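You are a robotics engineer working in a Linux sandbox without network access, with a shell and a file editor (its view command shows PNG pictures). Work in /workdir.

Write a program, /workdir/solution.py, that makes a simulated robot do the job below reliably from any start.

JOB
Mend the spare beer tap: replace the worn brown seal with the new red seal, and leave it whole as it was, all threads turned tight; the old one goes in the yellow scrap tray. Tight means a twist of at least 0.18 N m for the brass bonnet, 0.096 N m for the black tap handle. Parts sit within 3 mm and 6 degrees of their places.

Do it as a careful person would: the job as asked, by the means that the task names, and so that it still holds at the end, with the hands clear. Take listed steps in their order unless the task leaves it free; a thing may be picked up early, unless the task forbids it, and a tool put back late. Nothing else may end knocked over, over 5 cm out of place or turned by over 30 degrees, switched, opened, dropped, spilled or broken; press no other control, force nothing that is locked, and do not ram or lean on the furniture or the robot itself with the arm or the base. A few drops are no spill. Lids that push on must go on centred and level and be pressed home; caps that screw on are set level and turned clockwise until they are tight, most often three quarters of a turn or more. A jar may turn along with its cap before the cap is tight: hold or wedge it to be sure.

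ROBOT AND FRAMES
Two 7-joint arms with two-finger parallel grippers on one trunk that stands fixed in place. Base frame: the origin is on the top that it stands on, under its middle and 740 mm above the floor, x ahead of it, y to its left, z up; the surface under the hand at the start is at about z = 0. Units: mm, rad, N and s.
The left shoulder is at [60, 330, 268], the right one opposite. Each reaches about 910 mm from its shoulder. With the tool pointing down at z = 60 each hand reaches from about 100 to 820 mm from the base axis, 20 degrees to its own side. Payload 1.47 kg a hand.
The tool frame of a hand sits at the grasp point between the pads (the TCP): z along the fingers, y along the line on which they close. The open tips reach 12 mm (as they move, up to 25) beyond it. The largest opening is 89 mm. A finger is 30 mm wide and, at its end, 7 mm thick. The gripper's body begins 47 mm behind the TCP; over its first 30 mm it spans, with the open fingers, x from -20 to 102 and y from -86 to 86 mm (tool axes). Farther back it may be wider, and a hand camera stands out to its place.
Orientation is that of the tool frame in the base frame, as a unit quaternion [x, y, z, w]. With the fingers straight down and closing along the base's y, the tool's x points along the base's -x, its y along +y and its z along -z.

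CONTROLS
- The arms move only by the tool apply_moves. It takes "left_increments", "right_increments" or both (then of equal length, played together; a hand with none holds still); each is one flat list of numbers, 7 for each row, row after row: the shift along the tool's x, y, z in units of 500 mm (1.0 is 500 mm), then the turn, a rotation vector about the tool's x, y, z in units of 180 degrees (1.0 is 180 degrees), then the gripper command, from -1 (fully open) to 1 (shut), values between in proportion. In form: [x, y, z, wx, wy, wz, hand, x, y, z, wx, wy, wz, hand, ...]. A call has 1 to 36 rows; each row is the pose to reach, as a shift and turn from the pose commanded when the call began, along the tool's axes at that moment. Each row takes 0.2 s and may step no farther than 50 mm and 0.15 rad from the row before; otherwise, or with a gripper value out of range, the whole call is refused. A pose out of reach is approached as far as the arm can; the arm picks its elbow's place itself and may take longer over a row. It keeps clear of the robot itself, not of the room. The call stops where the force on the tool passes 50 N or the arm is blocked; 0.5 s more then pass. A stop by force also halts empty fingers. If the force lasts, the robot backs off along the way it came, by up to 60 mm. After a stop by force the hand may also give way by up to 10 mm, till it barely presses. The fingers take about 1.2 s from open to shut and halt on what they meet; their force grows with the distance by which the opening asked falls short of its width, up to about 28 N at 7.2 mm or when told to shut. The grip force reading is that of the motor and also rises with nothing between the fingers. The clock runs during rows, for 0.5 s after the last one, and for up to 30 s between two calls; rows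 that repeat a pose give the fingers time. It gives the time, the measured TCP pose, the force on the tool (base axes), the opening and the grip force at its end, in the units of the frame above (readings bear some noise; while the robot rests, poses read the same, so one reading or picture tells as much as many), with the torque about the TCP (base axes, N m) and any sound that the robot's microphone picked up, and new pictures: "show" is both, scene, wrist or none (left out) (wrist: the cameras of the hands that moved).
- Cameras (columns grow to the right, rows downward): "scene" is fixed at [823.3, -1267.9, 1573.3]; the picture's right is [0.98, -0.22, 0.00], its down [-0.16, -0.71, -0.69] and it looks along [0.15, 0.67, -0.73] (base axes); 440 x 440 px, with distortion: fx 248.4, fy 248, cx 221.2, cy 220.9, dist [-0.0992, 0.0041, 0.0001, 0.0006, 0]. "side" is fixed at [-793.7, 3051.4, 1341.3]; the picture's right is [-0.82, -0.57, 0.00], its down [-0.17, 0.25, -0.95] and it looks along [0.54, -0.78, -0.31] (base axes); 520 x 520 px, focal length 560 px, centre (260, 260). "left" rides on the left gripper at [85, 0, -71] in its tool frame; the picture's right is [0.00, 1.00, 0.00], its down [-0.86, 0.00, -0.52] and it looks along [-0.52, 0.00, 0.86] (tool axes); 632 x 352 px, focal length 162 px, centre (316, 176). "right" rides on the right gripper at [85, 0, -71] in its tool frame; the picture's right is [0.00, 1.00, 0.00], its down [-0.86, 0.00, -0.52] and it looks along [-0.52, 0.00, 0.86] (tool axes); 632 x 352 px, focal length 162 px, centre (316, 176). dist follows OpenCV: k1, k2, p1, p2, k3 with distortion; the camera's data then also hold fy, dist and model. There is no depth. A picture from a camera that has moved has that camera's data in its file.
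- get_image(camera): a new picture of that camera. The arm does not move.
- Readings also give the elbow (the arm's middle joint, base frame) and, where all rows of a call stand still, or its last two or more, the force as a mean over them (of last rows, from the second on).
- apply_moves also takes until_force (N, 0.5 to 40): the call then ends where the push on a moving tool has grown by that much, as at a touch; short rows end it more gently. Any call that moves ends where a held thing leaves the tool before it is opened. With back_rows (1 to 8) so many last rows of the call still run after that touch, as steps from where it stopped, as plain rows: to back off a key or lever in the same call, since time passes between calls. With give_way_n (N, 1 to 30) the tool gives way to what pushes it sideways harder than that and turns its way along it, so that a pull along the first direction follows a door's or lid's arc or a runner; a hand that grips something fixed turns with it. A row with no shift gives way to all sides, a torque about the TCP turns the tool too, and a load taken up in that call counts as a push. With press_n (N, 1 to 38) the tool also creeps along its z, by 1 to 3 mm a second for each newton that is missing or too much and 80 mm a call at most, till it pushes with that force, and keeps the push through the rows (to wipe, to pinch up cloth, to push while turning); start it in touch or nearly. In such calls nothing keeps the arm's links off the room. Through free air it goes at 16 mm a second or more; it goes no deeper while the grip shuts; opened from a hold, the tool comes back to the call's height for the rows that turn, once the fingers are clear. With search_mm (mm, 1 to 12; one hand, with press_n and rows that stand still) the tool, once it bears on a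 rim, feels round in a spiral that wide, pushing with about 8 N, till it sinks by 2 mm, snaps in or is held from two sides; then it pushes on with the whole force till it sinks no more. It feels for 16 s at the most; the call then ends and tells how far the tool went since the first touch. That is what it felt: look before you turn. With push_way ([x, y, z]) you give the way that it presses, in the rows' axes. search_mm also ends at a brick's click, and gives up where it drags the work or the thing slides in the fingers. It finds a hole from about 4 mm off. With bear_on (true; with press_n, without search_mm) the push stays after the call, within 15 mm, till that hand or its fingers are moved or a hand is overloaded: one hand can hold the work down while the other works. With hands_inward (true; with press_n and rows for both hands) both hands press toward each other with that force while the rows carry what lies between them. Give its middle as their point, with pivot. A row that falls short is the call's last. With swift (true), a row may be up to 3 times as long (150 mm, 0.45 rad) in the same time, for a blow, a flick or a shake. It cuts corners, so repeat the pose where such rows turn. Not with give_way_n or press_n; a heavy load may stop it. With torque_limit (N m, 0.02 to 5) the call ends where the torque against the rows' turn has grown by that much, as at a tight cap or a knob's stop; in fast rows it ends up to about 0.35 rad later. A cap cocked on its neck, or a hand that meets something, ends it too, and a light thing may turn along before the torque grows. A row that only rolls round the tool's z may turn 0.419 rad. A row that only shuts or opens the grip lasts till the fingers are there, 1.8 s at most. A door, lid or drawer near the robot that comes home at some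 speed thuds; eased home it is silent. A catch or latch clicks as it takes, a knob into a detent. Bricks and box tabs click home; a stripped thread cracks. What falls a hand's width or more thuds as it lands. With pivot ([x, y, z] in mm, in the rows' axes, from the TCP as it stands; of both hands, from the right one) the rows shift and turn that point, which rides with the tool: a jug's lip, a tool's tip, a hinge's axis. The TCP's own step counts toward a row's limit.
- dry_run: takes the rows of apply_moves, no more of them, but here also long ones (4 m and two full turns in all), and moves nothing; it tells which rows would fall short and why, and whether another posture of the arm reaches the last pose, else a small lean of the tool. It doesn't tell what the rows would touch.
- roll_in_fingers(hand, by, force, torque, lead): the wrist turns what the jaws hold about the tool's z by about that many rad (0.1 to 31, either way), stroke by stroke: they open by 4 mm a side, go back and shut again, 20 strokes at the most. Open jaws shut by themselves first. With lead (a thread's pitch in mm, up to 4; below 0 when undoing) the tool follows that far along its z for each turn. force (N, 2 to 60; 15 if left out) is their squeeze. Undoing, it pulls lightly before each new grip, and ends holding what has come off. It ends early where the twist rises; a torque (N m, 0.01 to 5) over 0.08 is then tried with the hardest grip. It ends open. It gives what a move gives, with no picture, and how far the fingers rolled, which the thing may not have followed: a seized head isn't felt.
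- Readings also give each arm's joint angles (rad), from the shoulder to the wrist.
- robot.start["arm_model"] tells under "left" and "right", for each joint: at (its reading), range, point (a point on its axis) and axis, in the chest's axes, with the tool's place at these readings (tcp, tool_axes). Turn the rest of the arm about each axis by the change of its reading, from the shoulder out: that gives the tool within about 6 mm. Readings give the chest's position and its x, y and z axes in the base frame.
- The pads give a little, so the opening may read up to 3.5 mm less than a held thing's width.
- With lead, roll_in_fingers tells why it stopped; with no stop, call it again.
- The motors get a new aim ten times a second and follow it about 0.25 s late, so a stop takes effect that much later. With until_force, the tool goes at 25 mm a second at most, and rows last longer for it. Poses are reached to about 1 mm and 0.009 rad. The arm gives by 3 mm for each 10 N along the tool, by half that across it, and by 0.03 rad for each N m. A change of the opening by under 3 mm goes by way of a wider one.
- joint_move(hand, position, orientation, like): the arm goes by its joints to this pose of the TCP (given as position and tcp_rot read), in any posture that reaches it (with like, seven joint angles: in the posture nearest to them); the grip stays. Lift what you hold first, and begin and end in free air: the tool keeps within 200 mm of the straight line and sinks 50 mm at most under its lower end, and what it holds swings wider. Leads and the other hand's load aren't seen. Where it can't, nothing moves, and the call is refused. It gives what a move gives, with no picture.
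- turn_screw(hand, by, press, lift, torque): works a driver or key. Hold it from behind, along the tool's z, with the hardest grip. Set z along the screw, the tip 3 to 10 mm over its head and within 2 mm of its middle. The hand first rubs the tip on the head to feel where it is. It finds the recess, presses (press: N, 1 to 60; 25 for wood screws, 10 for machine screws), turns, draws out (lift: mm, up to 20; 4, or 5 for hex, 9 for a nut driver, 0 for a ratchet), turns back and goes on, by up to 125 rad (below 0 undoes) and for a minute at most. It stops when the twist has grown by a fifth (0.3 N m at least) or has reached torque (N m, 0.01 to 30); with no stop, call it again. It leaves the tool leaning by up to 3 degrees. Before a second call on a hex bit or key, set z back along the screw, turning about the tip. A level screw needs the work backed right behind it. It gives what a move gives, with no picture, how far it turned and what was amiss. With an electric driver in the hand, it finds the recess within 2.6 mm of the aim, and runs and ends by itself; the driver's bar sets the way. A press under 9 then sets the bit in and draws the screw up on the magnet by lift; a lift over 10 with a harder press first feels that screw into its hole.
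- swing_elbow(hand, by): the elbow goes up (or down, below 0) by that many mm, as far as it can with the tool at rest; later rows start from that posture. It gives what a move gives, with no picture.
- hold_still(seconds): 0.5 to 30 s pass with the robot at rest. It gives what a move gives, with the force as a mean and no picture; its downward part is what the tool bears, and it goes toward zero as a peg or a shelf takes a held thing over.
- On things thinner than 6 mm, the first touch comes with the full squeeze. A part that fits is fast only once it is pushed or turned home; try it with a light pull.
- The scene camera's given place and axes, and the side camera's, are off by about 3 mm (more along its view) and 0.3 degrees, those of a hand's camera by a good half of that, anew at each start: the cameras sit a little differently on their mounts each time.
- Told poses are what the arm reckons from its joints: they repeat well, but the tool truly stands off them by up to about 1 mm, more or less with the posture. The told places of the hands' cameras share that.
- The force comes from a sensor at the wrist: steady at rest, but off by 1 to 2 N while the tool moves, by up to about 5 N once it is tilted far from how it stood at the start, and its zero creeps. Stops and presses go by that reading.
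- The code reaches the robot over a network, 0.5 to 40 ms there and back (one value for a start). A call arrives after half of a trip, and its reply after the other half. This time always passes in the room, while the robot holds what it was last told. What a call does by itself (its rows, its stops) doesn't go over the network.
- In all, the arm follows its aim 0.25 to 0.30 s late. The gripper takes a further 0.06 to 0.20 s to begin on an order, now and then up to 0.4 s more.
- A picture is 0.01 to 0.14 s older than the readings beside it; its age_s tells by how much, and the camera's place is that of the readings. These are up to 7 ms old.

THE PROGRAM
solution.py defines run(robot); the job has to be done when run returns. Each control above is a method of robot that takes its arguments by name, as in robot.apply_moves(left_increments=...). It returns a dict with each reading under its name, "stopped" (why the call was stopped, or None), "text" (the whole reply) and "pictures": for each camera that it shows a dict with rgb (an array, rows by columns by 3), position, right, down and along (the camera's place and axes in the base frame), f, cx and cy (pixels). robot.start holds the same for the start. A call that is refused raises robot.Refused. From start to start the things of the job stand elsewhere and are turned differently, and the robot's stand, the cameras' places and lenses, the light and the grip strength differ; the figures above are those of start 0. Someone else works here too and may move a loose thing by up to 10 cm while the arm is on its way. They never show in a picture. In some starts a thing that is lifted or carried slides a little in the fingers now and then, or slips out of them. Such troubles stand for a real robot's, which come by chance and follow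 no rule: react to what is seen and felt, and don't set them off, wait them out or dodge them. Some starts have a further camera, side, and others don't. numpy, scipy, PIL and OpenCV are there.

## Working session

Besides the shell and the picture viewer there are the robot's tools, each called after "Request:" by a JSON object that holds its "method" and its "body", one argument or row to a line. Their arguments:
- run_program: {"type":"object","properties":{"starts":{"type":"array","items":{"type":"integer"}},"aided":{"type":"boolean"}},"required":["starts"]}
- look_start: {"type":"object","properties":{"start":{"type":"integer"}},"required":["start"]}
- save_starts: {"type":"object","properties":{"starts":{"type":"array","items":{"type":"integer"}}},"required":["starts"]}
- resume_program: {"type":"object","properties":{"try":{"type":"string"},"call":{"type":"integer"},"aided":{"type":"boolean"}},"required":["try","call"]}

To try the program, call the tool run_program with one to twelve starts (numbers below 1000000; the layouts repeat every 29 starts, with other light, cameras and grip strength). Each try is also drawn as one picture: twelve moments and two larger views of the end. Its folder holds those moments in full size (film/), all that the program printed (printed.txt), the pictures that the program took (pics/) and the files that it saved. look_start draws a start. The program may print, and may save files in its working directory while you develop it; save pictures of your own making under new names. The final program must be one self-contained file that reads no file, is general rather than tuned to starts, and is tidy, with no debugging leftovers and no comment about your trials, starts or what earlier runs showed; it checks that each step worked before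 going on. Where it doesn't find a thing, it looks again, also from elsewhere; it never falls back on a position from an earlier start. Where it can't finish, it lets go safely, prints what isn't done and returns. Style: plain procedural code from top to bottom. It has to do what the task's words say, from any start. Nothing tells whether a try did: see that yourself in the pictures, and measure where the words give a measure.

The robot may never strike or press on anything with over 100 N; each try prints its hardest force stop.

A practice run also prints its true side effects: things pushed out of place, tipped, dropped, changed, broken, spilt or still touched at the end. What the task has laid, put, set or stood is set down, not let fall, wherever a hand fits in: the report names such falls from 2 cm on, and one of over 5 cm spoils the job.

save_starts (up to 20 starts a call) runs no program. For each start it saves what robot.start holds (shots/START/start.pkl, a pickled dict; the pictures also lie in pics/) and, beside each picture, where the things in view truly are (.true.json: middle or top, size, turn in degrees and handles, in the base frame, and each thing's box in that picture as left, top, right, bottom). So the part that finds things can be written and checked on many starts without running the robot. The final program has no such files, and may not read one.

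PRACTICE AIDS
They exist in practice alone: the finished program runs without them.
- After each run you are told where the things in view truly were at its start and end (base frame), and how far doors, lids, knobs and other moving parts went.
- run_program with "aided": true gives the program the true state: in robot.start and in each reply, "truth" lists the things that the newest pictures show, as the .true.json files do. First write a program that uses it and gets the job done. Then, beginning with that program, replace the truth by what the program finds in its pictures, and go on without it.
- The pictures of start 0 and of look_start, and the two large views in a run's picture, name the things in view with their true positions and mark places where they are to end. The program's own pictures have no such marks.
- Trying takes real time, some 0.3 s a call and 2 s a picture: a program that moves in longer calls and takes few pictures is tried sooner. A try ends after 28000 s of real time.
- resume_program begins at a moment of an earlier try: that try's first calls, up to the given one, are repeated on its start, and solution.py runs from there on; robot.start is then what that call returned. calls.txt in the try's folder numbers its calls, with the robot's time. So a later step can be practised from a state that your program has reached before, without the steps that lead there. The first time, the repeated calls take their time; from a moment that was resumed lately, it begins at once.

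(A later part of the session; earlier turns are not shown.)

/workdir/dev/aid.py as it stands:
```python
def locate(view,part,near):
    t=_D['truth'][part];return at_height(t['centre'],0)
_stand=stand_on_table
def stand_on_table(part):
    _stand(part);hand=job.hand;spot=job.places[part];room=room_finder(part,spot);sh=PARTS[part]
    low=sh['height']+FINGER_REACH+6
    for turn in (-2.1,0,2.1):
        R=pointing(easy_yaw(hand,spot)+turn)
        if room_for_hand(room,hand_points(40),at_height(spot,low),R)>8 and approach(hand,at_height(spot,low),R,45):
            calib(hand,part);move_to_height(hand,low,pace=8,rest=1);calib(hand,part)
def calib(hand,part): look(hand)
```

Request:
{"method": "run_program", "body": {
  "starts": [52,54,55,56],
  "aided": true
}}

```text
start 52: the program ran to its end; ended at 693 s after 388 calls; force stops 0; side effects: none; picture: runs/021_start52/film.png
truly, at the start (base frame, mm): new red seal middle [318.0, 114.0, 4.0], turned 108.0 degrees; brass bonnet middle [330.0, 40.0, 114.0], turned -90.0 degrees; black tap handle middle [330.0, 40.0, 186.0], turned -90.0 degrees; scrap tray top [472.0, 206.0, 4.0], turned -89.0 degrees; beer tap leaflet middle [569.0, -145.0, 133.0], turned -87.0 degrees; peg board middle [260.0, -135.0, 10.0], turned -90.0 degrees; yellow scrap tray middle [472.0, 206.0, 13.0], turned -89.0 degrees; brass salt holder middle [230.0, 345.0, 18.0], turned -90.0 degrees
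truly, at the end (base frame, mm): brass bonnet middle [330.0, 40.0, 114.0], turned -42.0 degrees; black tap handle middle [330.0, 40.0, 186.0], turned -29.0 degrees; worn brown seal middle [467.0, 205.0, 8.0], turned -90.0 degrees; scrap tray top [472.0, 205.0, 4.0], turned -89.0 degrees; blue salt shaker middle [230.0, 755.0, 32.0], turned -90.0 degrees; red vendor lid middle [230.0, -735.0, 16.0], turned -90.0 degrees; clear globe middle [230.0, -560.0, 46.0], turned -90.0 degrees; black gasket middle [40.0, -735.0, 4.0], turned -90.0 degrees; boiled egg middle [388.0, 846.0, 35.0], turned -90.0 degrees; peanut vendor leaflet middle [459.0, -650.0, 133.0], turned -90.0 degrees; pulp egg flat middle [320.0, 880.0, 9.0], turned -90.0 degrees
The bonnet is tight: it bore 0.40 N m.
The handle is tight: it bore 0.28 N m.
The tap is mended.

start 54: the program ran to its end; ended at 753 s after 430 calls; force stops 0; side effects: none; picture: runs/021_start54/film.png
truly, at the start (base frame, mm): new red seal middle [326.0, 2.0, 4.0], turned -50.0 degrees; brass bonnet middle [280.0, 90.0, 114.0], turned -90.0 degrees; black tap handle middle [280.0, 90.0, 186.0], turned -90.0 degrees; scrap tray top [250.0, 269.0, 4.0], turned -96.0 degrees; yellow scrap tray middle [250.0, 269.0, 13.0], turned -96.0 degrees
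truly, at the end (base frame, mm): new red seal middle [279.0, 90.0, 112.0], turned 116.0 degrees; brass bonnet middle [280.0, 90.0, 114.0], turned -50.0 degrees; black tap handle middle [280.0, 90.0, 186.0], turned 30.0 degrees; worn brown seal middle [250.0, 268.0, 8.0], turned -109.0 degrees; scrap tray top [250.0, 269.0, 4.0], turned -96.0 degrees; blue salt shaker middle [180.0, 805.0, 32.0], turned -90.0 degrees; red vendor lid middle [180.0, -685.0, 16.0], turned -90.0 degrees; peanut vendor leaflet middle [404.0, -641.0, 133.0], turned -91.0 degrees; egg stand foot middle [300.0, 670.0, 65.0], turned -90.0 degrees; clear globe middle [180.0, -510.0, 46.0], turned -90.0 degrees; boiled egg middle [338.0, 896.0, 35.0], turned -90.0 degrees; black gasket middle [-10.0, -685.0, 4.0], turned -90.0 degrees; pulp egg flat middle [270.0, 930.0, 9.0], turned -90.0 degrees
Trying again: the new seal needs a better grip for the tap.
The bonnet is tight: it bore 0.38 N m.
The handle is tight: it bore 0.41 N m.
The tap is mended.

start 55: the program ran to its end; ended at 1311 s after 753 calls; force stops 0; side effects: none; picture: runs/021_start55/film.png
truly, at the start (base frame, mm): new red seal middle [121.0, 86.0, 4.0], turned -145.0 degrees; brass bonnet middle [280.0, -110.0, 114.0], turned -90.0 degrees; black tap handle middle [280.0, -110.0, 186.0], turned -90.0 degrees; scrap tray top [269.0, 61.0, 4.0], turned 130.0 degrees; beer tap leaflet middle [471.0, -311.0, 133.0], turned -103.0 degrees; yellow scrap tray middle [269.0, 61.0, 13.0], turned 130.0 degrees; egg carrier middle [330.0, 260.0, 9.0], turned -90.0 degrees; brass salt holder middle [180.0, 195.0, 18.0], turned -90.0 degrees; peg board middle [210.0, -285.0, 10.0], turned -90.0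 degrees
truly, at the end (base frame, mm): new red seal middle [279.0, -110.0, 112.0], turned 142.0 degrees; brass bonnet middle [280.0, -110.0, 114.0], turned -45.0 degrees; black tap handle middle [254.0, -303.0, 13.0], turned -4.0 degrees; scrap tray top [269.0, 61.0, 4.0], turned 130.0 degrees; clear globe middle [180.0, -710.0, 46.0], turned -90.0 degrees; blue salt shaker middle [180.0, 605.0, 32.0], turned -90.0 degrees; peanut vendor leaflet middle [409.0, -800.0, 133.0], turned -90.0 degrees; boiled egg middle [338.0, 696.0, 35.0], turned -90.0 degrees; pulp egg flat middle [270.0, 730.0, 9.0], turned -90.0 degrees; red vendor lid middle [180.0, -885.0, 16.0], turned -90.0 degrees; silver top ring middle [-10.0, -710.0, 6.0], turned -90.0 degrees
The bonnet is tight: it bore 0.37 N m.
Trying again: the handle's thread did not take.
Trying again: the fingers missed the handle.
Trying again: the fingers missed the handle.
Trying again: the fingers missed the handle.
Trying again: the fingers missed the handle.
Trying again: the fingers missed the handle.
Trying again: the fingers missed the handle.
Trying again: the fingers missed the handle.
Trying again: the fingers missed the handle.
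Trying again: the fingers missed the handle.
Trying again: the fingers missed the handle.
Trying again: the fingers missed the handle.
Trying again: the fingers missed the handle.
Trying again: the fingers missed the handle.
Trying again: the fingers missed the handle.
Trying again: the fingers missed the handle.
Trying again: the fingers missed the handle.
Trying again: the fingers missed the handle.
Trying again: the fingers missed the handle.
Trying again: the fingers missed the handle.
Trying again: the fingers missed the handle.
Trying again: the fingers missed the handle.
Trying again: the fingers missed the handle.
Trying again: the fingers missed the handle.
Trying again: the fingers missed the handle.
Trying again: the fingers missed the handle.
Trying again: the fingers missed the handle.
Trying again: the fingers missed the handle.
Trying again: the fingers missed the handle.
Trying again: the fingers missed the handle.
Trying again: the fingers missed the handle.
Trying again: the fingers missed the handle.
Trying again: the fingers missed the handle.
Trying again: the fingers missed the handle.
Trying again: the fingers missed the handle.
Trying again: the fingers missed the handle.
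Trying again: the fingers missed the handle.
Trying again: the fingers missed the handle.
Trying again: the fingers missed the handle.
Trying again: the fingers missed the handle.
Stopped, because there were too many setbacks. Not done: screw the handle tight; check that the worn seal is in the scrap tray.

start 56: the program ran to its end; ended at 712 s after 405 calls; force stops 0; side effects: none; picture: runs/021_start56/film.png
truly, at the start (base frame, mm): new red seal middle [268.0, 199.0, 4.0], turned -101.0 degrees; brass bonnet middle [330.0, -10.0, 114.0], turned -90.0 degrees; black tap handle middle [330.0, -10.0, 186.0], turned -90.0 degrees; scrap tray top [266.0, 70.0, 4.0], turned -77.0 degrees; beer tap leaflet middle [606.0, -221.0, 133.0], turned -89.0 degrees; peg board middle [260.0, -185.0, 10.0], turned -90.0 degrees
truly, at the end (base frame, mm): brass bonnet middle [330.0, -10.0, 114.0], turned -46.0 degrees; black tap handle middle [330.0, -10.0, 186.0], turned -31.0 degrees; scrap tray top [266.0, 70.0, 4.0], turned -77.0 degrees; blue salt shaker middle [230.0, 705.0, 32.0], turned -90.0 degrees; clear globe middle [230.0, -610.0, 46.0], turned -90.0 degrees; red vendor lid middle [230.0, -785.0, 16.0], turned -90.0 degrees; black gasket middle [40.0, -785.0, 4.0], turned -90.0 degrees; boiled egg middle [388.0, 796.0, 35.0], turned -90.0 degrees; silver top ring middle [40.0, -610.0, 6.0], turned -90.0 degrees; peanut vendor leaflet middle [459.0, -700.0, 133.0], turned -90.0 degrees; pulp egg flat middle [320.0, 830.0, 9.0], turned -90.0 degrees
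The bonnet is tight: it bore 0.43 N m.
The handle is tight: it bore 0.20 N m.
The tap is mended.
```

```bash
cd /workdir; grep -B32 -A26 -m1 "did not take" runs/021_start55/trace.txt | cut -c1-215
```

```text
314 547.4 r handle:travel/swing_to/joint_move [461.0, 32.0, 290.1] e 0.1 -135.1 F [0.3, 0.1, 0.6] Mz 0.01 op 40.0 0.0  
315 DRY handle:come_near/approach/in_reach every row is in reach
316 549.0 r handle:pick_up/come_near/approach [461.0, 32.1, 168.3] e 0.1 -135.0 F [0.0, 0.1, 0.5] Mz 0.03 op 40.0 0.2  
317 549.7 r handle:pick_up/come_near/approach [460.7, 31.9, 168.4] e 0.1 -135.0 F [-0.1, 0.2, 0.3] Mz 0.02 op 40.0 0.1  
318 551.6 r handle:pick_up/come_near/approach [461.0, 31.8, 137.7] e 0.1 -135.0 F [0.1, 0.2, 0.6] Mz 0.02 op 40.0 0.1  
319 PIC r handle:pick_up/look true [460.0, 31.0, 48.0] yaw -177.0 tilt 0 in tool [-1.4 -0.4 89.7]
   SPOT handle (array([460.48,  31.29,  48.  ]), array([0., 0., 1.])) true ([460.0, 31.0, 48.0], 0)
320 553.1 r handle:pick_up [460.3, 30.7, 127.0] e 0.1 -135.0 F [0.4, 0.0, 0.4] Mz 0.02 op 40.0 0.1  
321 PIC r handle:pick_up/look true [460.0, 31.0, 48.0] yaw -177.0 tilt 0 in tool [-0.1 -0.6 79. ]
   SPOT handle (array([460.6 ,  31.48,  48.  ]), array([0., 0., 1.])) true ([460.0, 31.0, 48.0], 0)
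322 554.2 r handle:pick_up [460.6, 31.8, 127.2] e 0.1 -135.0 F [0.5, 0.1, 0.1] Mz 0.01 op 40.0 0.0  
323 559.9 r handle:pick_up [460.8, 31.4, 78.2] e 0.1 -135.0 F [0.0, 0.1, 0.5] Mz 0.02 op 40.0 0.0  
324 561.2 r handle:pick_up/shut_on/set_jaws [460.9, 31.4, 78.3] e 0.1 -135.0 F [0.2, 0.2, 0.4] Mz 0.02 op 26.8 28.1  
325 564.8 r handle:pick_up/draw_out [460.7, 31.8, 138.1] e 0.1 -135.0 F [-0.2, 0.2, -0.5] Mz 0.01 op 26.8 28.0  
326 565.7 r handle:travel/swing_to/withdraw [460.3, 31.2, 167.0] e 0.1 -135.0 F [0.0, 0.3, -0.7] Mz 0.02 op 26.8 27.7  
327 567.4 r handle:travel/swing_to/withdraw [460.8, 31.6, 290.7] e 0.1 -135.0 F [-0.3, 0.3, -0.4] Mz 0.02 op 26.8 27.9  
328 569.0 r handle:travel/swing_to/joint_move [279.9, -110.4, 289.5] e 0.1 -135.0 F [-0.1, 0.5, -0.4] Mz 0.01 op 26.8 28.4  
329 571.3 r handle:put_on/go_over_tap [280.2, -110.2, 290.6] e 0.0 7.6 F [0.1, 0.3, -0.3] Mz 0.0 op 26.8 27.8  
330 572.2 r handle:put_on/go_over_tap [280.3, -110.1, 270.9] e 0.0 7.5 F [0.2, 0.0, -0.4] Mz 0.01 op 26.8 27.7  
331 574.8 r handle:put_on [280.0, -110.0, 232.4] e 0.0 7.5 F [-0.1, 0.3, -0.4] Mz 0.01 op 26.8 27.9  
332 575.5 r handle:put_on/lower_onto_stem/feel_slide [279.2, -103.9, 232.8] e 0.0 7.5 F [0.0, -0.1, -0.4] Mz 0.02 op 26.8 28.0  
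333 577.8 r handle:lower_onto_stem/feel_slide/lower_load [279.1, -103.8, 225.0] e 0.0 7.5 F [-0.4, -0.3, 0.8] Mz 0.01 op 26.8 27.9 TOUCH 
334 578.5 r handle:put_on/lower_onto_stem/feel_slide [279.1, -103.7, 226.8] e 0.0 7.5 F [-0.1, -0.2, -0.4] Mz 0.03 op 26.8 28.1  
335 579.2 r handle:put_on/lower_onto_stem [279.8, -109.9, 228.4] e 0.0 7.5 F [-0.1, -0.1, -0.3] Mz 0.01 op 26.8 28.0  
336 581.0 r handle:put_on/lower_onto_stem/lower_load [280.1, -110.5, 223.4] e 0.1 7.5 F [-0.2, -0.3, -0.2] Mz 0.02 op 26.8 28.0 TOUCH 
337 581.7 r handle:put_on/lower_onto_stem/lower_load [279.9, -110.3, 225.3] e 0.0 7.5 F [-0.1, 0.0, -0.3] Mz 0.02 op 26.8 27.8  
338 582.9 r handle:put_on/lower_onto_stem/lower_load [279.9, -110.2, 223.2] e 0.1 7.5 F [-0.8, -0.2, 0.0] Mz 0.02 op 26.8 28.1 TOUCH 
339 583.6 r handle:put_on/screw_on [279.9, -110.2, 223.2] e 0.1 7.5 F [-0.9, -0.4, 2.3] Mz 0.02 op 26.8 27.9  
340 591.2 r handle:put_on/screw_on [280.4, -110.4, 221.7] e 0.0 82.5 F [0.1, -0.1, -0.7] Mz 0.02 op 26.8 28.3  
341 591.9 r handle:put_on/screw_on [280.3, -110.2, 223.0] e 0.0 82.6 F [0.2, 0.0, -0.4] Mz 0.01 op 26.8 28.3  
342 593.0 r handle:put_on/screw_on/comes_away [280.0, -110.4, 226.1] e 0.0 82.6 F [0.0, 0.0, -0.5] Mz 0.0 op 26.8 28.0  
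343 594.1 r handle:screw_on/lift_off_stem/draw_out [280.0, -109.9, 237.1] e 0.0 82.6 F [0.3, 0.1, -0.5] Mz 0.01 op 26.8 28.0  
##### Trying again: the handle's thread did not take.
344 595.5 r handle:travel/swing_to/withdraw [279.8, -110.6, 290.0] e 0.0 82.6 F [-0.2, 0.0, -0.7] Mz 0.01 op 26.8 27.5  
345 598.8 r handle:travel/swing_to/joint_move [460.3, 29.5, 290.5] e 0.0 -135.1 F [0.2, 0.0, -0.4] Mz 0.0 op 26.8 27.7  
346 DRY handle:set_down/approach/in_reach every row is in reach
347 599.9 r handle:stand_on_table/set_down/approach [460.1, 29.7, 207.1] e -0.0 -135.1 F [-0.3, 0.1, -0.1] Mz 0.02 op 26.8 28.0  
348 600.6 r handle:stand_on_table/set_down/approach [459.8, 29.5, 207.1] e -0.0 -135.1 F [-0.3, 0.3, 0.2] Mz 0.03 op 26.8 27.3  
349 603.2 r handle:stand_on_table/set_down/approach [460.1, 29.9, 161.6] e -0.0 -135.1 F [-0.4, 0.0, -0.3] Mz 0.0 op 26.8 28.2  
350 PIC r handle:stand_on_table/set_down/look true [459.0, 30.0, 131.0] yaw -177.0 tilt 1 in tool [-0.7 -0.9 30.6]
351 605.8 r handle:free_hands/stand_on_table/set_down [460.2, 29.7, 117.1] e -0.0 -135.1 F [-0.2, -0.1, 0.0] Mz 0.02 op 26.8 28.2  
352 612.8 r handle:stand_on_table/set_down/lower_load [460.3, 30.2, 78.0] e -0.0 -135.1 F [-0.6, -0.2, 0.7] Mz 0.01 op 26.8 27.2 TOUCH 
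353 613.9 r handle:set_down/release/set_jaws [460.3, 30.2, 77.9] e -0.0 -135.1 F [-0.1, -0.1, 0.4] Mz 0.02 op 40.4 0.1  
354 615.7 r handle:free_hands/stand_on_table/set_down [460.0, 29.8, 133.4] e -0.0 -135.1 F [-0.2, -0.2, 0.0] Mz 0.01 op 40.4 0.1  
355 PIC r handle:stand_on_table/check_standing/look true [460.0, 30.0, 48.0] yaw -177.0 tilt 0 in tool [ 0.2 -0.3 85.4]
   SPOT handle (array([460.15,  30.75,  48.  ]), array([0., 0., 1.])) true ([460.0, 30.0, 48.0], 0)
356 617.2 r None:free_hands/withdraw [460.1, 29.8, 207.7] e -0.0 -135.1 F [-0.3, 0.2, 0.3] Mz 0.03 op 40.4 0.0  
357 618.5 r None:free_hands/withdraw [460.0, 29.6, 291.0] e -0.0 -135.1 F [-0.4, 0.1, 0.6] Mz 0.02 op 40.4 0.1  
358 619.5 r handle:pick_up/come_near/set_jaws [459.8, 29.9, 290.2] e -0.0 -135.1 F [-0.5, 0.1, 0.3] Mz 0.02 op 40.4 0.1  
359 620.2 r handle:travel/swing_to/joint_move [459.9, 30.9, 290.1] e -0.0 -135.1 F [0.0, -0.1, 0.3] Mz 0.03 op 40.4 0.0  
360 DRY handle:come_near/approach/in_reach every row is in reach
361 621.7 r handle:pick_up/come_near/approach [460.8, 31.1, 168.1] e -0.0 -135.1 F [-0.1, 0.1, 0.6] Mz 0.0 op 40.4 0.0  
362 622.5 r handle:pick_up/come_near/approach [460.4, 31.0, 168.0] e -0.0 -135.1 F [0.1, 0.0, 0.2] Mz 0.01 op 40.4 0.0  
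363 624.4 r handle:pick_up/come_near/approach [460.2, 30.7, 137.8] e -0.0 -135.1 F [-0.3, -0.1, 0.4] Mz 0.01 op 40.4 0.0  
364 PIC r handle:pick_up/look true [460.0, 30.0, 48.0] yaw -177.0 tilt 0 in tool [-0.6  0.2 89.8]
   SPOT handle (array([460.14,  30.65,  48.  ]), array([0., 0., 1.])) true ([460.0, 30.0, 48.0], 0)
365 625.9 r handle:pick_up [460.2, 30.8, 127.1] e -0.0 -135.1 F [0.1, 0.1, 0.2] Mz 0.02 op 40.4 0.1  
366 PIC r handle:pick_up/look true [460.0, 30.0, 48.0] yaw -177.0 tilt 0 in tool [-0.6  0.3 79.1]
   SPOT handle (array([460.05,  30.56,  48.  ]), array([0., 0., 1.])) true ([460.0, 30.0, 48.0], 0)
```

```bash
cd /workdir; grep -E "^[0-9]+ [0-9.]+ r |REFUSED" runs/021_start54/trace.txt | cut -c1-200 | head -70; grep -l "peanut" runs/021_start54/pics/*true.json 2>/dev/null | head -3; ls runs/021_start54/pics | head; ls runs/021_start54/film
```

```text
2 9.6 r None:travel/swing_to/joint_move [280.0, 85.3, 309.8] e 0.0 110.2 F [-0.4, 0.5, -0.2] Mz 0.01 op 88.8 0.0  
4 12.1 r None:travel/swing_to/joint_move [279.9, 84.8, 309.9] e 0.1 -163.7 F [-0.3, 0.3, -0.1] Mz 0.0 op 88.8 0.0  
6 14.7 r None:travel/swing_to/joint_move [279.9, 84.9, 309.8] e 0.1 -72.2 F [0.0, 0.5, 0.0] Mz 0.0 op 88.8 0.1  
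8 17.1 r None:travel/swing_to/joint_move [279.7, 85.2, 310.0] e 0.0 13.8 F [-0.1, 0.3, 0.2] Mz 0.01 op 88.8 0.0  
10 19.4 r handle:feel_axis/lower_round/set_jaws [279.8, 85.1, 310.0] e 0.0 13.7 F [-0.2, 0.5, -0.1] Mz 0.01 op 39.6 0.0  
11 22.7 r handle:travel/swing_to/joint_move [280.5, 89.6, 290.1] e -0.1 -117.5 F [-0.3, 0.4, 0.3] Mz 0.01 op 39.6 0.1  
12 23.7 r handle:feel_axis/lower_round/go_over_tap [280.3, 89.7, 283.6] e -0.1 -117.3 F [-0.2, 0.2, 0.3] Mz 0.01 op 39.6 0.0  
13 27.8 r handle:feel_axis/lower_round [280.3, 90.1, 215.9] e -0.1 -117.3 F [-0.5, 0.4, 0.3] Mz 0.02 op 39.6 0.0  
14 29.2 r handle:grip_anew/shut_on/set_jaws [280.0, 90.2, 216.0] e -0.1 -117.9 F [-1.5, 0.7, 0.4] Mz -0.01 op 26.4 27.7  
15 30.2 r handle:grip_anew/release/set_jaws [280.1, 90.2, 216.0] e -0.1 -117.3 F [-0.3, 0.3, 0.1] Mz 0.0 op 39.2 0.1  
16 30.9 r handle:feel_axis/grip_anew [280.1, 90.2, 216.0] e -0.1 -117.3 F [-0.3, 0.2, 0.0] Mz 0.0 op 39.2 0.1  
17 32.3 r handle:feel_axis/grip_anew [280.2, 90.1, 216.0] e -0.1 152.3 F [-0.7, 0.4, 0.1] Mz 0.01 op 39.2 0.1  
18 33.6 r handle:grip_anew/shut_on/set_jaws [280.1, 90.2, 216.0] e -0.1 152.3 F [0.6, 1.9, 0.1] Mz -0.02 op 26.4 28.2  
19 34.8 r handle:grip_anew/release/set_jaws [280.1, 90.2, 215.9] e -0.1 152.3 F [-0.6, 0.4, 0.1] Mz 0.01 op 39.2 0.1  
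20 35.6 r handle:feel_axis/grip_anew [280.1, 90.3, 216.0] e -0.1 152.3 F [-0.5, 0.2, 0.2] Mz 0.01 op 39.2 0.1  
21 37.7 r handle:feel_axis/grip_anew [280.0, 90.4, 215.7] e -0.1 -27.4 F [-0.3, 0.2, 0.2] Mz 0.0 op 39.2 0.1  
22 39.1 r handle:grip_anew/shut_on/set_jaws [280.0, 90.4, 215.7] e -0.1 -27.5 F [-0.6, 0.3, 0.4] Mz 0.02 op 26.4 28.3  
23 40.0 r handle:grip_anew/release/set_jaws [280.0, 90.4, 215.6] e -0.1 -27.5 F [-0.7, 0.2, 0.0] Mz 0.0 op 39.2 0.0  
24 40.8 r handle:feel_axis/grip_anew [280.0, 90.5, 215.7] e -0.1 -27.5 F [-0.3, 0.1, 0.0] Mz 0.0 op 39.2 0.1  
25 42.4 r handle:feel_axis/grip_anew [280.3, 90.2, 216.3] e -0.1 -117.7 F [-0.5, 0.2, 0.2] Mz 0.02 op 39.2 0.2  
26 43.7 r handle:grip_anew/shut_on/set_jaws [280.1, 90.3, 216.3] e -0.1 -117.7 F [-1.2, 0.5, 0.4] Mz 0.0 op 26.4 27.9  
27 44.9 r None:free_hands/release/set_jaws [280.1, 90.3, 216.2] e -0.1 -117.7 F [-0.3, 0.1, 0.1] Mz 0.01 op 39.2 0.0  
28 46.1 r None:free_hands/withdraw [280.2, 89.8, 290.3] e 0.0 -117.9 F [0.0, 0.1, 0.1] Mz 0.0 op 39.2 0.1  
29 46.8 r handle:unscrew/lower_round/set_jaws [280.1, 90.0, 289.9] e -0.1 -117.8 F [-0.2, 0.2, -0.2] Mz 0.0 op 39.2 0.2  
30 48.0 r handle:travel/swing_to/joint_move [280.1, 90.0, 289.9] e -0.1 -117.8 F [-0.5, 0.1, -0.1] Mz 0.0 op 39.2 0.1  
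31 49.0 r handle:unscrew/lower_round/go_over_tap [280.1, 90.2, 283.6] e -0.1 -117.8 F [-0.3, 0.2, 0.0] Mz 0.01 op 39.2 0.1  
32 53.2 r handle:take_off/unscrew/lower_round [280.1, 90.3, 215.7] e -0.1 -117.8 F [-0.5, 0.2, 0.0] Mz 0.0 op 39.2 0.0  
33 55.1 r handle:take_off/unscrew/grip_anew [280.0, 90.8, 215.6] e -0.2 99.8 F [-0.3, 0.1, 0.0] Mz 0.01 op 39.2 0.1  
34 56.5 r handle:grip_anew/shut_on/set_jaws [279.9, 90.8, 215.7] e -0.1 99.8 F [-0.4, 0.3, 0.4] Mz 0.01 op 26.4 28.3  
35 64.1 r handle:take_off/unscrew [280.5, 90.5, 217.0] e -0.1 25.0 F [-0.1, -0.1, 0.3] Mz 0.0 op 26.4 27.9  
36 65.2 r handle:take_off/unscrew/comes_away [280.5, 90.4, 217.0] e -0.2 25.0 F [1.1, 2.4, -5.7] Mz 0.02 op 26.4 27.5  
37 66.0 r handle:take_off/unscrew/comes_away [280.5, 90.5, 217.0] e -0.1 25.0 F [-0.2, 0.2, -0.4] Mz 0.02 op 26.4 27.6  
38 67.2 r handle:grip_anew/release/set_jaws [280.5, 90.5, 217.0] e -0.1 25.0 F [-0.4, 0.2, 0.2] Mz 0.01 op 39.2 0.1  
39 70.3 r handle:take_off/unscrew/grip_anew [279.7, 89.9, 216.8] e 0.1 99.5 F [-0.5, 0.2, -0.1] Mz 0.01 op 39.2 0.0  
40 71.7 r handle:grip_anew/shut_on/set_jaws [280.0, 90.1, 217.0] e 0.1 100.1 F [-0.1, 0.2, 0.4] Mz 0.01 op 26.8 28.0  
41 79.2 r handle:take_off/unscrew [279.7, 90.3, 218.0] e -0.0 25.0 F [0.0, -0.2, 0.3] Mz 0.01 op 26.8 28.1  
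42 80.4 r handle:take_off/unscrew/comes_away [279.7, 90.2, 218.0] e -0.0 24.8 F [1.1, 2.3, -5.9] Mz 0.02 op 26.8 27.4  
43 81.2 r handle:take_off/unscrew/comes_away [279.7, 90.2, 218.0] e -0.0 24.8 F [0.3, 0.7, -2.7] Mz 0.0 op 26.8 28.0  
44 82.3 r handle:grip_anew/release/set_jaws [279.7, 90.2, 218.0] e -0.0 24.8 F [-0.3, 0.2, -0.1] Mz 0.01 op 40.4 0.2  
45 85.5 r handle:take_off/unscrew/grip_anew [279.5, 90.4, 218.5] e -0.2 99.7 F [-0.5, 0.3, 0.1] Mz 0.01 op 40.4 0.0  
46 86.9 r handle:grip_anew/shut_on/set_jaws [280.0, 90.2, 218.5] e -0.1 99.7 F [0.3, 0.2, 0.1] Mz -0.01 op 26.8 28.5  
47 94.4 r handle:take_off/unscrew [279.9, 90.4, 219.5] e -0.2 25.0 F [-0.3, 0.3, 0.3] Mz 0.0 op 26.8 27.9  
48 95.6 r handle:take_off/unscrew/comes_away [279.9, 90.4, 219.5] e -0.2 25.0 F [1.2, 2.5, -6.2] Mz 0.02 op 26.8 27.5  
49 96.4 r handle:take_off/unscrew/comes_away [279.9, 90.4, 219.5] e -0.2 25.0 F [-0.5, 0.2, -0.3] Mz 0.02 op 26.8 28.0  
50 97.5 r handle:grip_anew/release/set_jaws [279.9, 90.4, 219.5] e -0.2 25.0 F [-0.3, 0.1, 0.4] Mz 0.0 op 40.4 0.2  
51 100.7 r handle:take_off/unscrew/grip_anew [280.4, 90.5, 219.8] e -0.1 99.8 F [-0.5, 0.5, 0.3] Mz 0.0 op 40.4 0.1  
52 101.8 r handle:grip_anew/shut_on/set_jaws [280.2, 90.5, 219.9] e -0.1 99.8 F [-0.4, -0.1, 0.3] Mz -0.01 op 26.8 28.0  
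53 109.4 r handle:take_off/unscrew [279.5, 90.4, 220.8] e -0.2 25.0 F [-0.6, 0.0, 0.6] Mz 0.01 op 26.8 28.0  
54 110.6 r handle:take_off/unscrew/comes_away [279.7, 90.2, 223.6] e -0.2 24.8 F [-0.7, 0.2, -0.5] Mz 0.0 op 26.8 27.9  
55 111.9 r handle:take_off/lift_off_stem/draw_out [280.0, 90.4, 236.2] e -0.2 24.8 F [-0.3, -0.1, -0.7] Mz 0.0 op 26.8 28.0  
56 113.7 r handle:travel/swing_to/withdraw [279.6, 90.1, 289.6] e -0.0 24.7 F [-0.2, -0.3, -0.3] Mz 0.0 op 26.8 28.3  
57 116.0 r handle:travel/swing_to/joint_move [300.3, -169.0, 290.5] e 0.1 -30.0 F [-0.2, -0.1, -0.5] Mz 0.0 op 26.8 27.4  
59 117.3 r handle:stand_on_table/set_down/approach [299.8, -169.8, 206.3] e 0.2 -30.0 F [-0.5, -0.1, -0.2] Mz 0.01 op 26.8 28.1  
60 118.9 r handle:stand_on_table/set_down/approach [299.8, -169.5, 207.2] e 0.2 -30.0 F [-0.5, 0.0, 0.0] Mz 0.0 op 26.8 27.6  
61 121.5 r handle:stand_on_table/set_down/approach [299.8, -169.3, 161.7] e -0.2 -30.0 F [-0.3, 0.0, -0.2] Mz 0.0 op 26.8 27.9  
63 124.1 r handle:stand_on_table/set_down [300.6, -169.7, 116.8] e -0.2 -30.0 F [-0.4, 0.1, -0.5] Mz 0.0 op 26.8 27.9  
64 130.9 r handle:stand_on_table/set_down/lower_load [300.1, -169.5, 78.9] e -0.2 -30.0 F [-0.3, 0.2, 0.6] Mz 0.01 op 26.8 27.9 TOUCH 
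65 132.3 r handle:set_down/release/set_jaws [300.1, -169.5, 78.9] e -0.2 -30.0 F [-0.5, -0.1, 0.5] Mz 0.0 op 39.6 0.2  
66 134.1 r handle:stand_on_table/set_down [300.0, -170.1, 134.4] e -0.2 -30.0 F [-0.5, 0.2, 0.5] Mz 0.0 op 39.6 0.2  
68 135.6 r None:free_hands/withdraw [299.6, -169.9, 207.0] e -0.2 -30.0 F [-0.4, 0.1, 0.5] Mz 0.0 op 39.6 0.0  
69 136.8 r None:free_hands/withdraw [299.8, -170.1, 289.6] e -0.2 -30.0 F [-0.4, 0.2, -0.2] Mz 0.0 op 39.6 0.0  
70 139.9 r None:stand_aside/swing_to/joint_move [160.0, -750.1, 399.9] e 0.3 103.3 F [-0.5, 0.2, 0.7] Mz 0.0 op 39.6 0.0  
87 165.5 r None:travel/swing_to/joint_move [279.8, 90.3, 289.7] e 0.0 2.7 F [-0.5, -0.1, 0.4] Mz -0.01 op 39.6 0.1  
88 166.7 r None:align_cameras/align_camera/set_jaws [279.9, 90.2, 289.7] e -0.0 2.6 F [0.0, -0.1, 0.2] Mz -0.01 op 60.4 0.1  
89 168.4 r None:align_cameras/align_camera [280.1, 90.3, 215.1] e 0.0 2.7 F [-0.1, -0.2, 0.4] Mz 0.0 op 60.4 0.0  
91 170.5 r None:align_cameras/align_camera [279.8, 90.5, 214.7] e 0.0 -117.7 F [-0.3, 0.1, 0.5] Mz 0.0 op 60.4 0.1  
93 172.6 r None:align_cameras/align_camera [280.2, 90.5, 214.5] e -0.1 122.2 F [-0.6, 0.0, 0.0] Mz 0.0 op 60.4 0.1  
95 174.2 r None:align_cameras/align_camera [280.4, 90.7, 154.8] e -0.1 122.3 F [-0.4, -0.3, 0.3] Mz 0.01 op 60.4 0.0  
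97 176.3 r None:align_cameras/align_camera [280.0, 90.5, 154.8] e 0.1 -117.5 F [-0.1, -0.1, 0.3] Mz -0.01 op 60.4 0.1  
99 178.3 r None:align_cameras/align_camera [280.2, 90.6, 154.8] e -0.0 2.9 F [-0.5, -0.1, 0.0] Mz 0.0 op 60.4 0.1  
000_left.json
000_left.png
000_right.json
000_right.png
000_scene.json
000_scene.png
000_side.json
000_side.png
004_right.json
004_right.png
00_0s.png
01_28s.png
02_70s.png
03_101s.png
04_131s.png
05_166s.png
06_246s.png
07_306s.png
08_380s.png
09_470s.png
10_652s.png
11_753s.png
```

```bash
cd /workdir; ls; ls runs | tail -20; wc -l src/*; cat dev/mk.sh
```

```text
dev
pics
runs
shots
solution.py
src
src_aided_backup
src_v016
src_v018
src_v020
start0
view
019_start47
019_start48
019_start49
019_start51
020_start52
020_start54
020_start55
020_start56
020_start57
020_start58
020_start59
020_start66
020_start68
020_start75
020_start78
020_start79
021_start52
021_start54
021_start55
021_start56
   81 src/10_head.py
  279 src/20_arm.py
  125 src/30_see.py
   95 src/35_fit.py
  218 src/40_map.py
  195 src/50_find.py
  431 src/70_work.py
 1424 total
#!/bin/bash
cd /workdir
case $1 in
 aid) cat src/*.py dev/aid.py dev/trace.py > solution.py;;
 dev) cat src/*.py $2 dev/trace.py > solution.py;;
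 final) cat src/*.py > solution.py;;
esac
python3 -c "import ast;ast.parse(open('solution.py').read())" && wc -l solution.py
```

```bash
cd /workdir; cat src/10_head* src/20_arm*
```

```text
"""Mend the spare beer tap.

The tap's stem carries, from the bottom up, a seal, a white washer, the brass
bonnet and the black handle. One hand takes them off and stands them on the
table, lays the worn seal in the scrap tray, and builds the stack up again on
the new seal. Lengths are in mm, angles in rad, places in the base frame.
"""
from collections import namedtuple
from itertools import groupby, islice
from types import SimpleNamespace

import cv2
import numpy as np
from scipy import ndimage, optimize
from scipy.spatial.transform import Rotation

HANDS = ("right", "left")
UP = np.array([0.0, 0.0, 1.0])
FULL_OPENING = 88.7
FINGER_REACH = 25.0         # from the TCP to the finger tips
FINGER_ROOM = 13.0          # the jaws open this much wider than a part
TIP_CLEARANCE = 1.6         # of the finger tips over the table
AMPLE_ROOM = 5.0            # round the hand, by the map
SCANT_ROOM = -4.0           # the map makes things a little larger than they are
TRAVEL_HEIGHT = 290.0
LEANS = (0.0, 0.35, -0.35, 0.6, -0.6, 0.75, -0.82, -0.97)    # below 0, the hand's camera is uppermost
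EASY_LEANS = (-0.55, 0.6)
YAWS = np.radians(np.arange(0, 360, 15))

PITCH = 1.5                 # of both threads
THREAD_LENGTH = 4.5
STROKE = np.radians(285)    # one turn of the wrist between two grips
STEM_TOP = 146.3
PLATE_TOP = 5.0
TRAY_SIZE = (120.0, 90.0, 26.0)
TRAY_FLOOR = 4.0

# grip: height of the TCP over the part's foot; slide: how far it may slide and still be held;
# waist: where along it a toppled part is gripped; rests: (tilt, height of the waist) in which it
# can lie on the table; settle: from how much more tilt it falls into such a rest;
# seat: height of its foot on the tap; perches: heights at which it may hang loosely on the stem;
# twist: what makes its thread tight (N m); outline: (height, radius) from the foot up;
# bores: radii of the holes in its foot and its top; likeness: how much of the outline must be seen.
RING = dict(width=22.0, height=8.0, grip=26.6, slide=7.0,
            waist=4.0, rests=[(0.0, 4.0), (np.pi / 2, 11.0)], settle=0.7,
            outline=[(0, 11.2), (8, 11.2)], bores=(5.4, 5.4), likeness=0.75)
PARTS = {
    "handle": dict(width=26.7, height=96.0, grip=78.0, slide=32.0,
                   waist=66.0, rests=[(0.0, 66.0), (1.505, 13.0)], settle=0.0,
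                   seat=138.0, perches=[142.5], twist=0.096,
                   outline=[(15, 8.5), (28, 8.5), (57, 12.3), (74, 13.2), (86, 12.6), (93.4, 10.5)],
                   bores=(0.0, 0.0), likeness=0.62),
    "bonnet": dict(width=33.0, height=27.0, grip=30.0, slide=14.0,
                   waist=14.0, rests=[(0.0, 14.0), (np.pi / 2, 16.5), (np.pi, 13.5)], settle=0.35,
                   seat=100.8, perches=[123.0, 105.5], twist=0.18,
                   outline=[(0, 16.3), (20.4, 16.6), (27.5, 13.4)], bores=(12.6, 6.0), likeness=0.7),
    "washer": dict(RING, seat=116.0, perches=[138.0, 127.0, 116.0]),
    "worn seal": dict(RING, seat=108.0, perches=[138.0, 123.0, 108.0]),
    "new seal": dict(RING, seat=108.0, perches=[138.0, 123.0, 108.0]),
}

CELL = 4.0                  # of the map of the table
MAP_X = np.arange(0.0, 720.0, CELL)
MAP_Y = np.arange(-900.0, 900.0, CELL)
MAP_LEVELS = np.array([0.0, 12.0, 21.0, 30.0, 50.0, 70.0, 100.0, 140.0, 190.0])
TALLEST = 270.0
LOW_THINGS = {"table": 0.0, "new seal": 8.0, "peg board": 20.0, "tray": TRAY_SIZE[2]}

Pose = namedtuple("Pose", "foot upward")    # of a part: the middle of its underside, and its axis

job = SimpleNamespace()     # all that is known of the robot and the table


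class Unfinished(Exception):
    """The job cannot go on."""


class Setback(Exception):
    """A step went wrong in a way that allows another try."""


# ---------------------------------------------------------------- the arms

def first(items):
    return items[0]


def at_height(place, height):
    return np.array([place[0], place[1], height], float)


def apart(one, another):
    """Distance as seen from above."""
    return np.linalg.norm(np.asarray(one)[..., :2] - np.asarray(another)[..., :2], axis=-1)


def wrapped(angle):
    return (angle + np.pi) % (2 * np.pi) - np.pi


def pointing(yaw, lean=0.0):
    """Fingers down, leant about the line on which they close, then turned about the vertical."""
    return Rotation.from_euler("ZY", [yaw, np.pi - lean])


def heading(direction):
    return np.arctan2(direction[1], direction[0])


def compass(count):
    """So many level directions, evenly spread."""
    angles = np.linspace(0, 2 * np.pi, count, endpoint=False)
    return np.c_[np.cos(angles), np.sin(angles), np.zeros(count)]


def other(hand):
    return HANDS[1 - HANDS.index(hand)]


def shoulder(hand):
    return job.arms[hand]["point"][0]


def easy_yaw(hand, place):
    """The yaw at which the wrist is in the middle of its range."""
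    return heading(shoulder(hand)[:2] - place[:2])


def arm_chain(hand, joints):
    """Tool position and axes, and each joint's point and axis, at these joint angles."""
    arm = job.arms[hand]
    turn, shift = np.eye(3), job.chest
    points, axes = [], []
    for point, axis, change in zip(arm["point"], arm["axis"], joints - arm["at"]):
        points.append(turn @ point + shift)
        axes.append(turn @ axis)
        step = cv2.Rodrigues(axes[-1] * change)[0]
        turn, shift = step @ turn, step @ (shift - points[-1]) + points[-1]
    return turn @ arm["tcp"] + shift, turn @ arm["tool_axes"].T, np.array(points), np.array(axes)


def posture(hand, position, rotation):
    """Elbow-up joint angles for a pose, well within the joints' ranges, or None."""
    arm = job.arms[hand]
    joints = np.array([heading(position - shoulder(hand)) * arm["axis"][0][2], -0.1, 0, 2.2, 0, 1.04, 0])
    moving = [0, 1, 3, 4, 5, 6]
    for _ in range(30):
        tcp, tool_axes, points, axes = arm_chain(hand, joints)
        turn = Rotation.from_matrix(rotation.as_matrix() @ tool_axes.T).as_rotvec()
        miss = np.r_[(position - tcp) / 300, turn]
        if np.abs(miss).max() < 2e-3:
            joints[6] = wrapped(joints[6])
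            spare = np.minimum(joints - arm["range"][:, 0], arm["range"][:, 1] - joints)
            easy = spare.min() > 0.1 and spare[6] > 0.3 and joints[3] > 0.8 and joints[5] > 0.15
            return joints if easy else None
        jacobian = np.c_[np.cross(axes, tcp - points) / 300, axes][moving].T
        step = np.linalg.solve(jacobian.T @ jacobian + 1e-3 * np.eye(6), jacobian.T @ miss)
        joints[moving] += step / max(1.0, np.abs(step[:5]).max() / 0.3)
    return None


def measured(hand):
    return np.array(job.reading[hand + "_position"], float), Rotation.from_quat(job.reading[hand + "_tcp_rot"])


def tcp_height(hand):
    return job.reading[hand + "_position"][2]


def opening(hand):
    return job.reading[hand + "_opening"]


def check_outcome(trouble):
    """Raise a Setback if the carried part has left the fingers, or the last move met with this trouble."""
    load = job.load
    if trouble or load and job.reading[load.hand + "_finger_force"] < 10:
        job.reading = job.robot.hold_still(seconds=1.0)
    if load and opening(load.hand) < load.width - 6:
        job.load = None
        job.places[load.part] = Pose(at_height(measured(load.hand)[0], 0), UP)
        job.missing.add(load.part)
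        job.dropped.add(load.part)
        raise Setback(f"the {load.part} slipped out of the fingers")
    if trouble:
        raise Setback(trouble)


def rolled_since(rotation, hand):
    """How far the hand has rolled clockwise from this orientation."""
    return ((rotation.inv() * measured(hand)[1]).as_rotvec()[2] + 0.5) % (2 * np.pi) - 0.5


def move(hand, position=None, roll=0.0, pace=40.0, roll_pace=0.145, rest=0, **options):
    """Go straight to a position while rolling about the tool's z, by so much a row.

    Returns whether a limit among the options (until_force, torque_limit) ended the move.
    """
    start, rotation = job.aims[hand]
    way = np.zeros(3) if position is None else position - start
    steps = int(np.clip(np.ceil(max(np.linalg.norm(way) / pace, abs(roll) / roll_pace)), 1, 36 - rest))
    whole = np.r_[rotation.inv().apply(way) / 500, 0, 0, roll / np.pi]
    shares = np.minimum(np.arange(1, steps + rest + 1) / steps, 1)
    rows = np.c_[np.outer(shares, whole), np.full(len(shares), job.grips[hand])]
    job.reading = job.robot.apply_moves(**{hand + "_increments": rows.ravel().tolist()}, **options)

    stop = job.reading["stopped"] or ""
    touched, twisted = "as much as was asked" in stop, "torque grew" in stop
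    trouble = "" if touched or twisted else stop
    if "out of reach" in job.reading["text"]:
        trouble = f"the {hand} hand could not reach"
    if touched:
        way = way * ((measured(hand)[0] - start) @ way) / max(way @ way, 1e-9)
    if twisted:
        way, roll = way * rolled_since(rotation, hand) / roll, rolled_since(rotation, hand)
    turned = rotation * Rotation.from_rotvec(roll * UP)
    pivot = options.get("pivot", np.zeros(3))
    job.aims[hand] = measured(hand) if trouble else (start + way + rotation.apply(pivot) - turned.apply(pivot), turned)
    check_outcome(trouble)
    return touched or twisted


def move_to_height(hand, height, **how):
    return move(hand, at_height(job.aims[hand][0], height), **how)


def rise(hand, by, **how):
    return move(hand, job.aims[hand][0] + by * UP, **how)


def lower_load(height):
    """Lower the carrying hand till its load rests on something. Returns how far over this height that is."""
    hand, over = job.load.hand, np.inf
    while move_to_height(hand, height - 8, pace=1.3, until_force=3):
        before, over = over, tcp_height(hand) - height
        if over < 1.5 or before - over < 0.7:
            break
        rise(hand, 1.5)
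    return tcp_height(hand) - height


def draw_out(hand, position):
    """Go slowly to a position, a little more firmly each time that the load rubs. Returns whether it got there."""
    return not all(move(hand, position, pace=4, until_force=force) for force in (8, 10, 14, 18))


def set_jaws(hand, width):
    job.grips[hand] = float(np.clip(1 - 2 * width / FULL_OPENING, -1, 1))
    move(hand)
    if opening(hand) < width - 2:
        move(hand, rest=2)


def shut_on(hand, part):
    """Shut the jaws and tell whether they met something as wide as this part."""
    width = PARTS[part]["width"]
    set_jaws(hand, 0)
    if opening(hand) > width + 2:
        move(hand, rest=2)
    return width - 3.5 < opening(hand) < width + 2


def hold(hand, part, pose):
    """Note that the hand has gripped a part at this pose, and how the part lies in the tool frame."""
    position, rotation = job.aims[hand]
    job.load = SimpleNamespace(hand=hand, part=part, width=opening(hand),
                               foot=rotation.inv().apply(pose.foot - position), upward=rotation.inv().apply(pose.upward))
    job.places.pop(part, None)
    job.sightings.pop(part, None)
    job.missing.discard(part)


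def release(hand):
    job.load = None
    if job.grips[hand] == 1:
        set_jaws(hand, opening(hand) + FINGER_ROOM)


def over_table(place):
    return at_height(place, max(place[2], TRAVEL_HEIGHT))


def withdraw(hand):
    """Back out the way the hand came, then go up to the height for travelling."""
    if hand in job.ways_out:
        move(hand, job.ways_out.pop(hand), pace=20)
    if job.aims[hand][0][2] < TRAVEL_HEIGHT - 5:
        move_to_height(hand, TRAVEL_HEIGHT, pace=30)


def joint_move(hand, position, rotation, joints):
    """Go to a pose in the posture nearest to these joint angles. Returns whether the arm found a way."""
    try:
        job.reading = job.robot.joint_move(hand=hand, position=position.tolist(),
                                           orientation=rotation.as_quat().tolist(), like=joints.tolist())
    except job.robot.Refused:
        return False
    job.aims[hand] = measured(hand) if job.reading["stopped"] else (position, rotation)
    check_outcome(job.reading["stopped"])
    return True


def swing_to(hand, position, rotation):
    """Go by the joints to a pose high over the table, in one swing or else in three. Returns whether the arm could."""
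    joints = posture(hand, position, rotation)
    if joints is None:
        return False
    withdraw(hand)
    if joint_move(hand, position, rotation, joints):
        return True
    for station in np.linspace(job.reading[hand + "_joint angles"], joints, 4)[1:-1]:
        tcp, tool_axes, _, _ = arm_chain(hand, station)
        joint_move(hand, over_table(tcp), Rotation.from_matrix(tool_axes), station)
    return joint_move(hand, position, rotation, joints)


def stand_aside(hand):
    """Take a hand out of the other one's way, to its own side."""
    for reach in (420, 320):
        place = at_height(shoulder(hand) + [100, np.sign(shoulder(hand)[1]) * reach, 0], 400)
        if hand not in job.aside and swing_to(hand, place, pointing(easy_yaw(hand, place))):
            job.aside.add(hand)


def lead_in(position, rotation):
    """The point from which the hand goes along its fingers to a low position."""
    return position - 90 * rotation.apply(UP)


def has_posture_for(hand, position, rotation):
    """Whether an arm can take up a low pose, and those on its way down to it."""
    entry = lead_in(position, rotation)
    return all(posture(hand, point, rotation) is not None for point in (position, entry, over_table(entry)))


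def travel(hand, place, rotation):
    """Go over the table to above a place. Returns whether the arm could."""
    stand_aside(other(hand))
    job.aside.discard(hand)
    return swing_to(hand, over_table(place), rotation)


def in_reach(hand, waypoints):
    start, rotation = job.aims[hand]
    rows = [np.r_[rotation.inv().apply(point - start) / 500, 0, 0, 0, job.grips[hand]] for point in waypoints]
    return "every row is in reach" in job.robot.dry_run(**{hand + "_increments": np.ravel(rows).tolist()})["text"]


def approach(hand, position, rotation, short):
    """Come to so far short of a pose on the table, minding a touch. Returns whether the way was free."""
    entry = lead_in(position, rotation)
    if not (travel(hand, entry, rotation) and in_reach(hand, [entry, position, entry, job.aims[hand][0]])):
        return False
    move_to_height(hand, max(entry[2], 150), pace=30)
    if move(hand, entry, pace=5, until_force=4):
        return False
    job.ways_out[hand] = entry
    return not move(hand, position - short * rotation.apply(UP), pace=5, rest=1, until_force=4)
```

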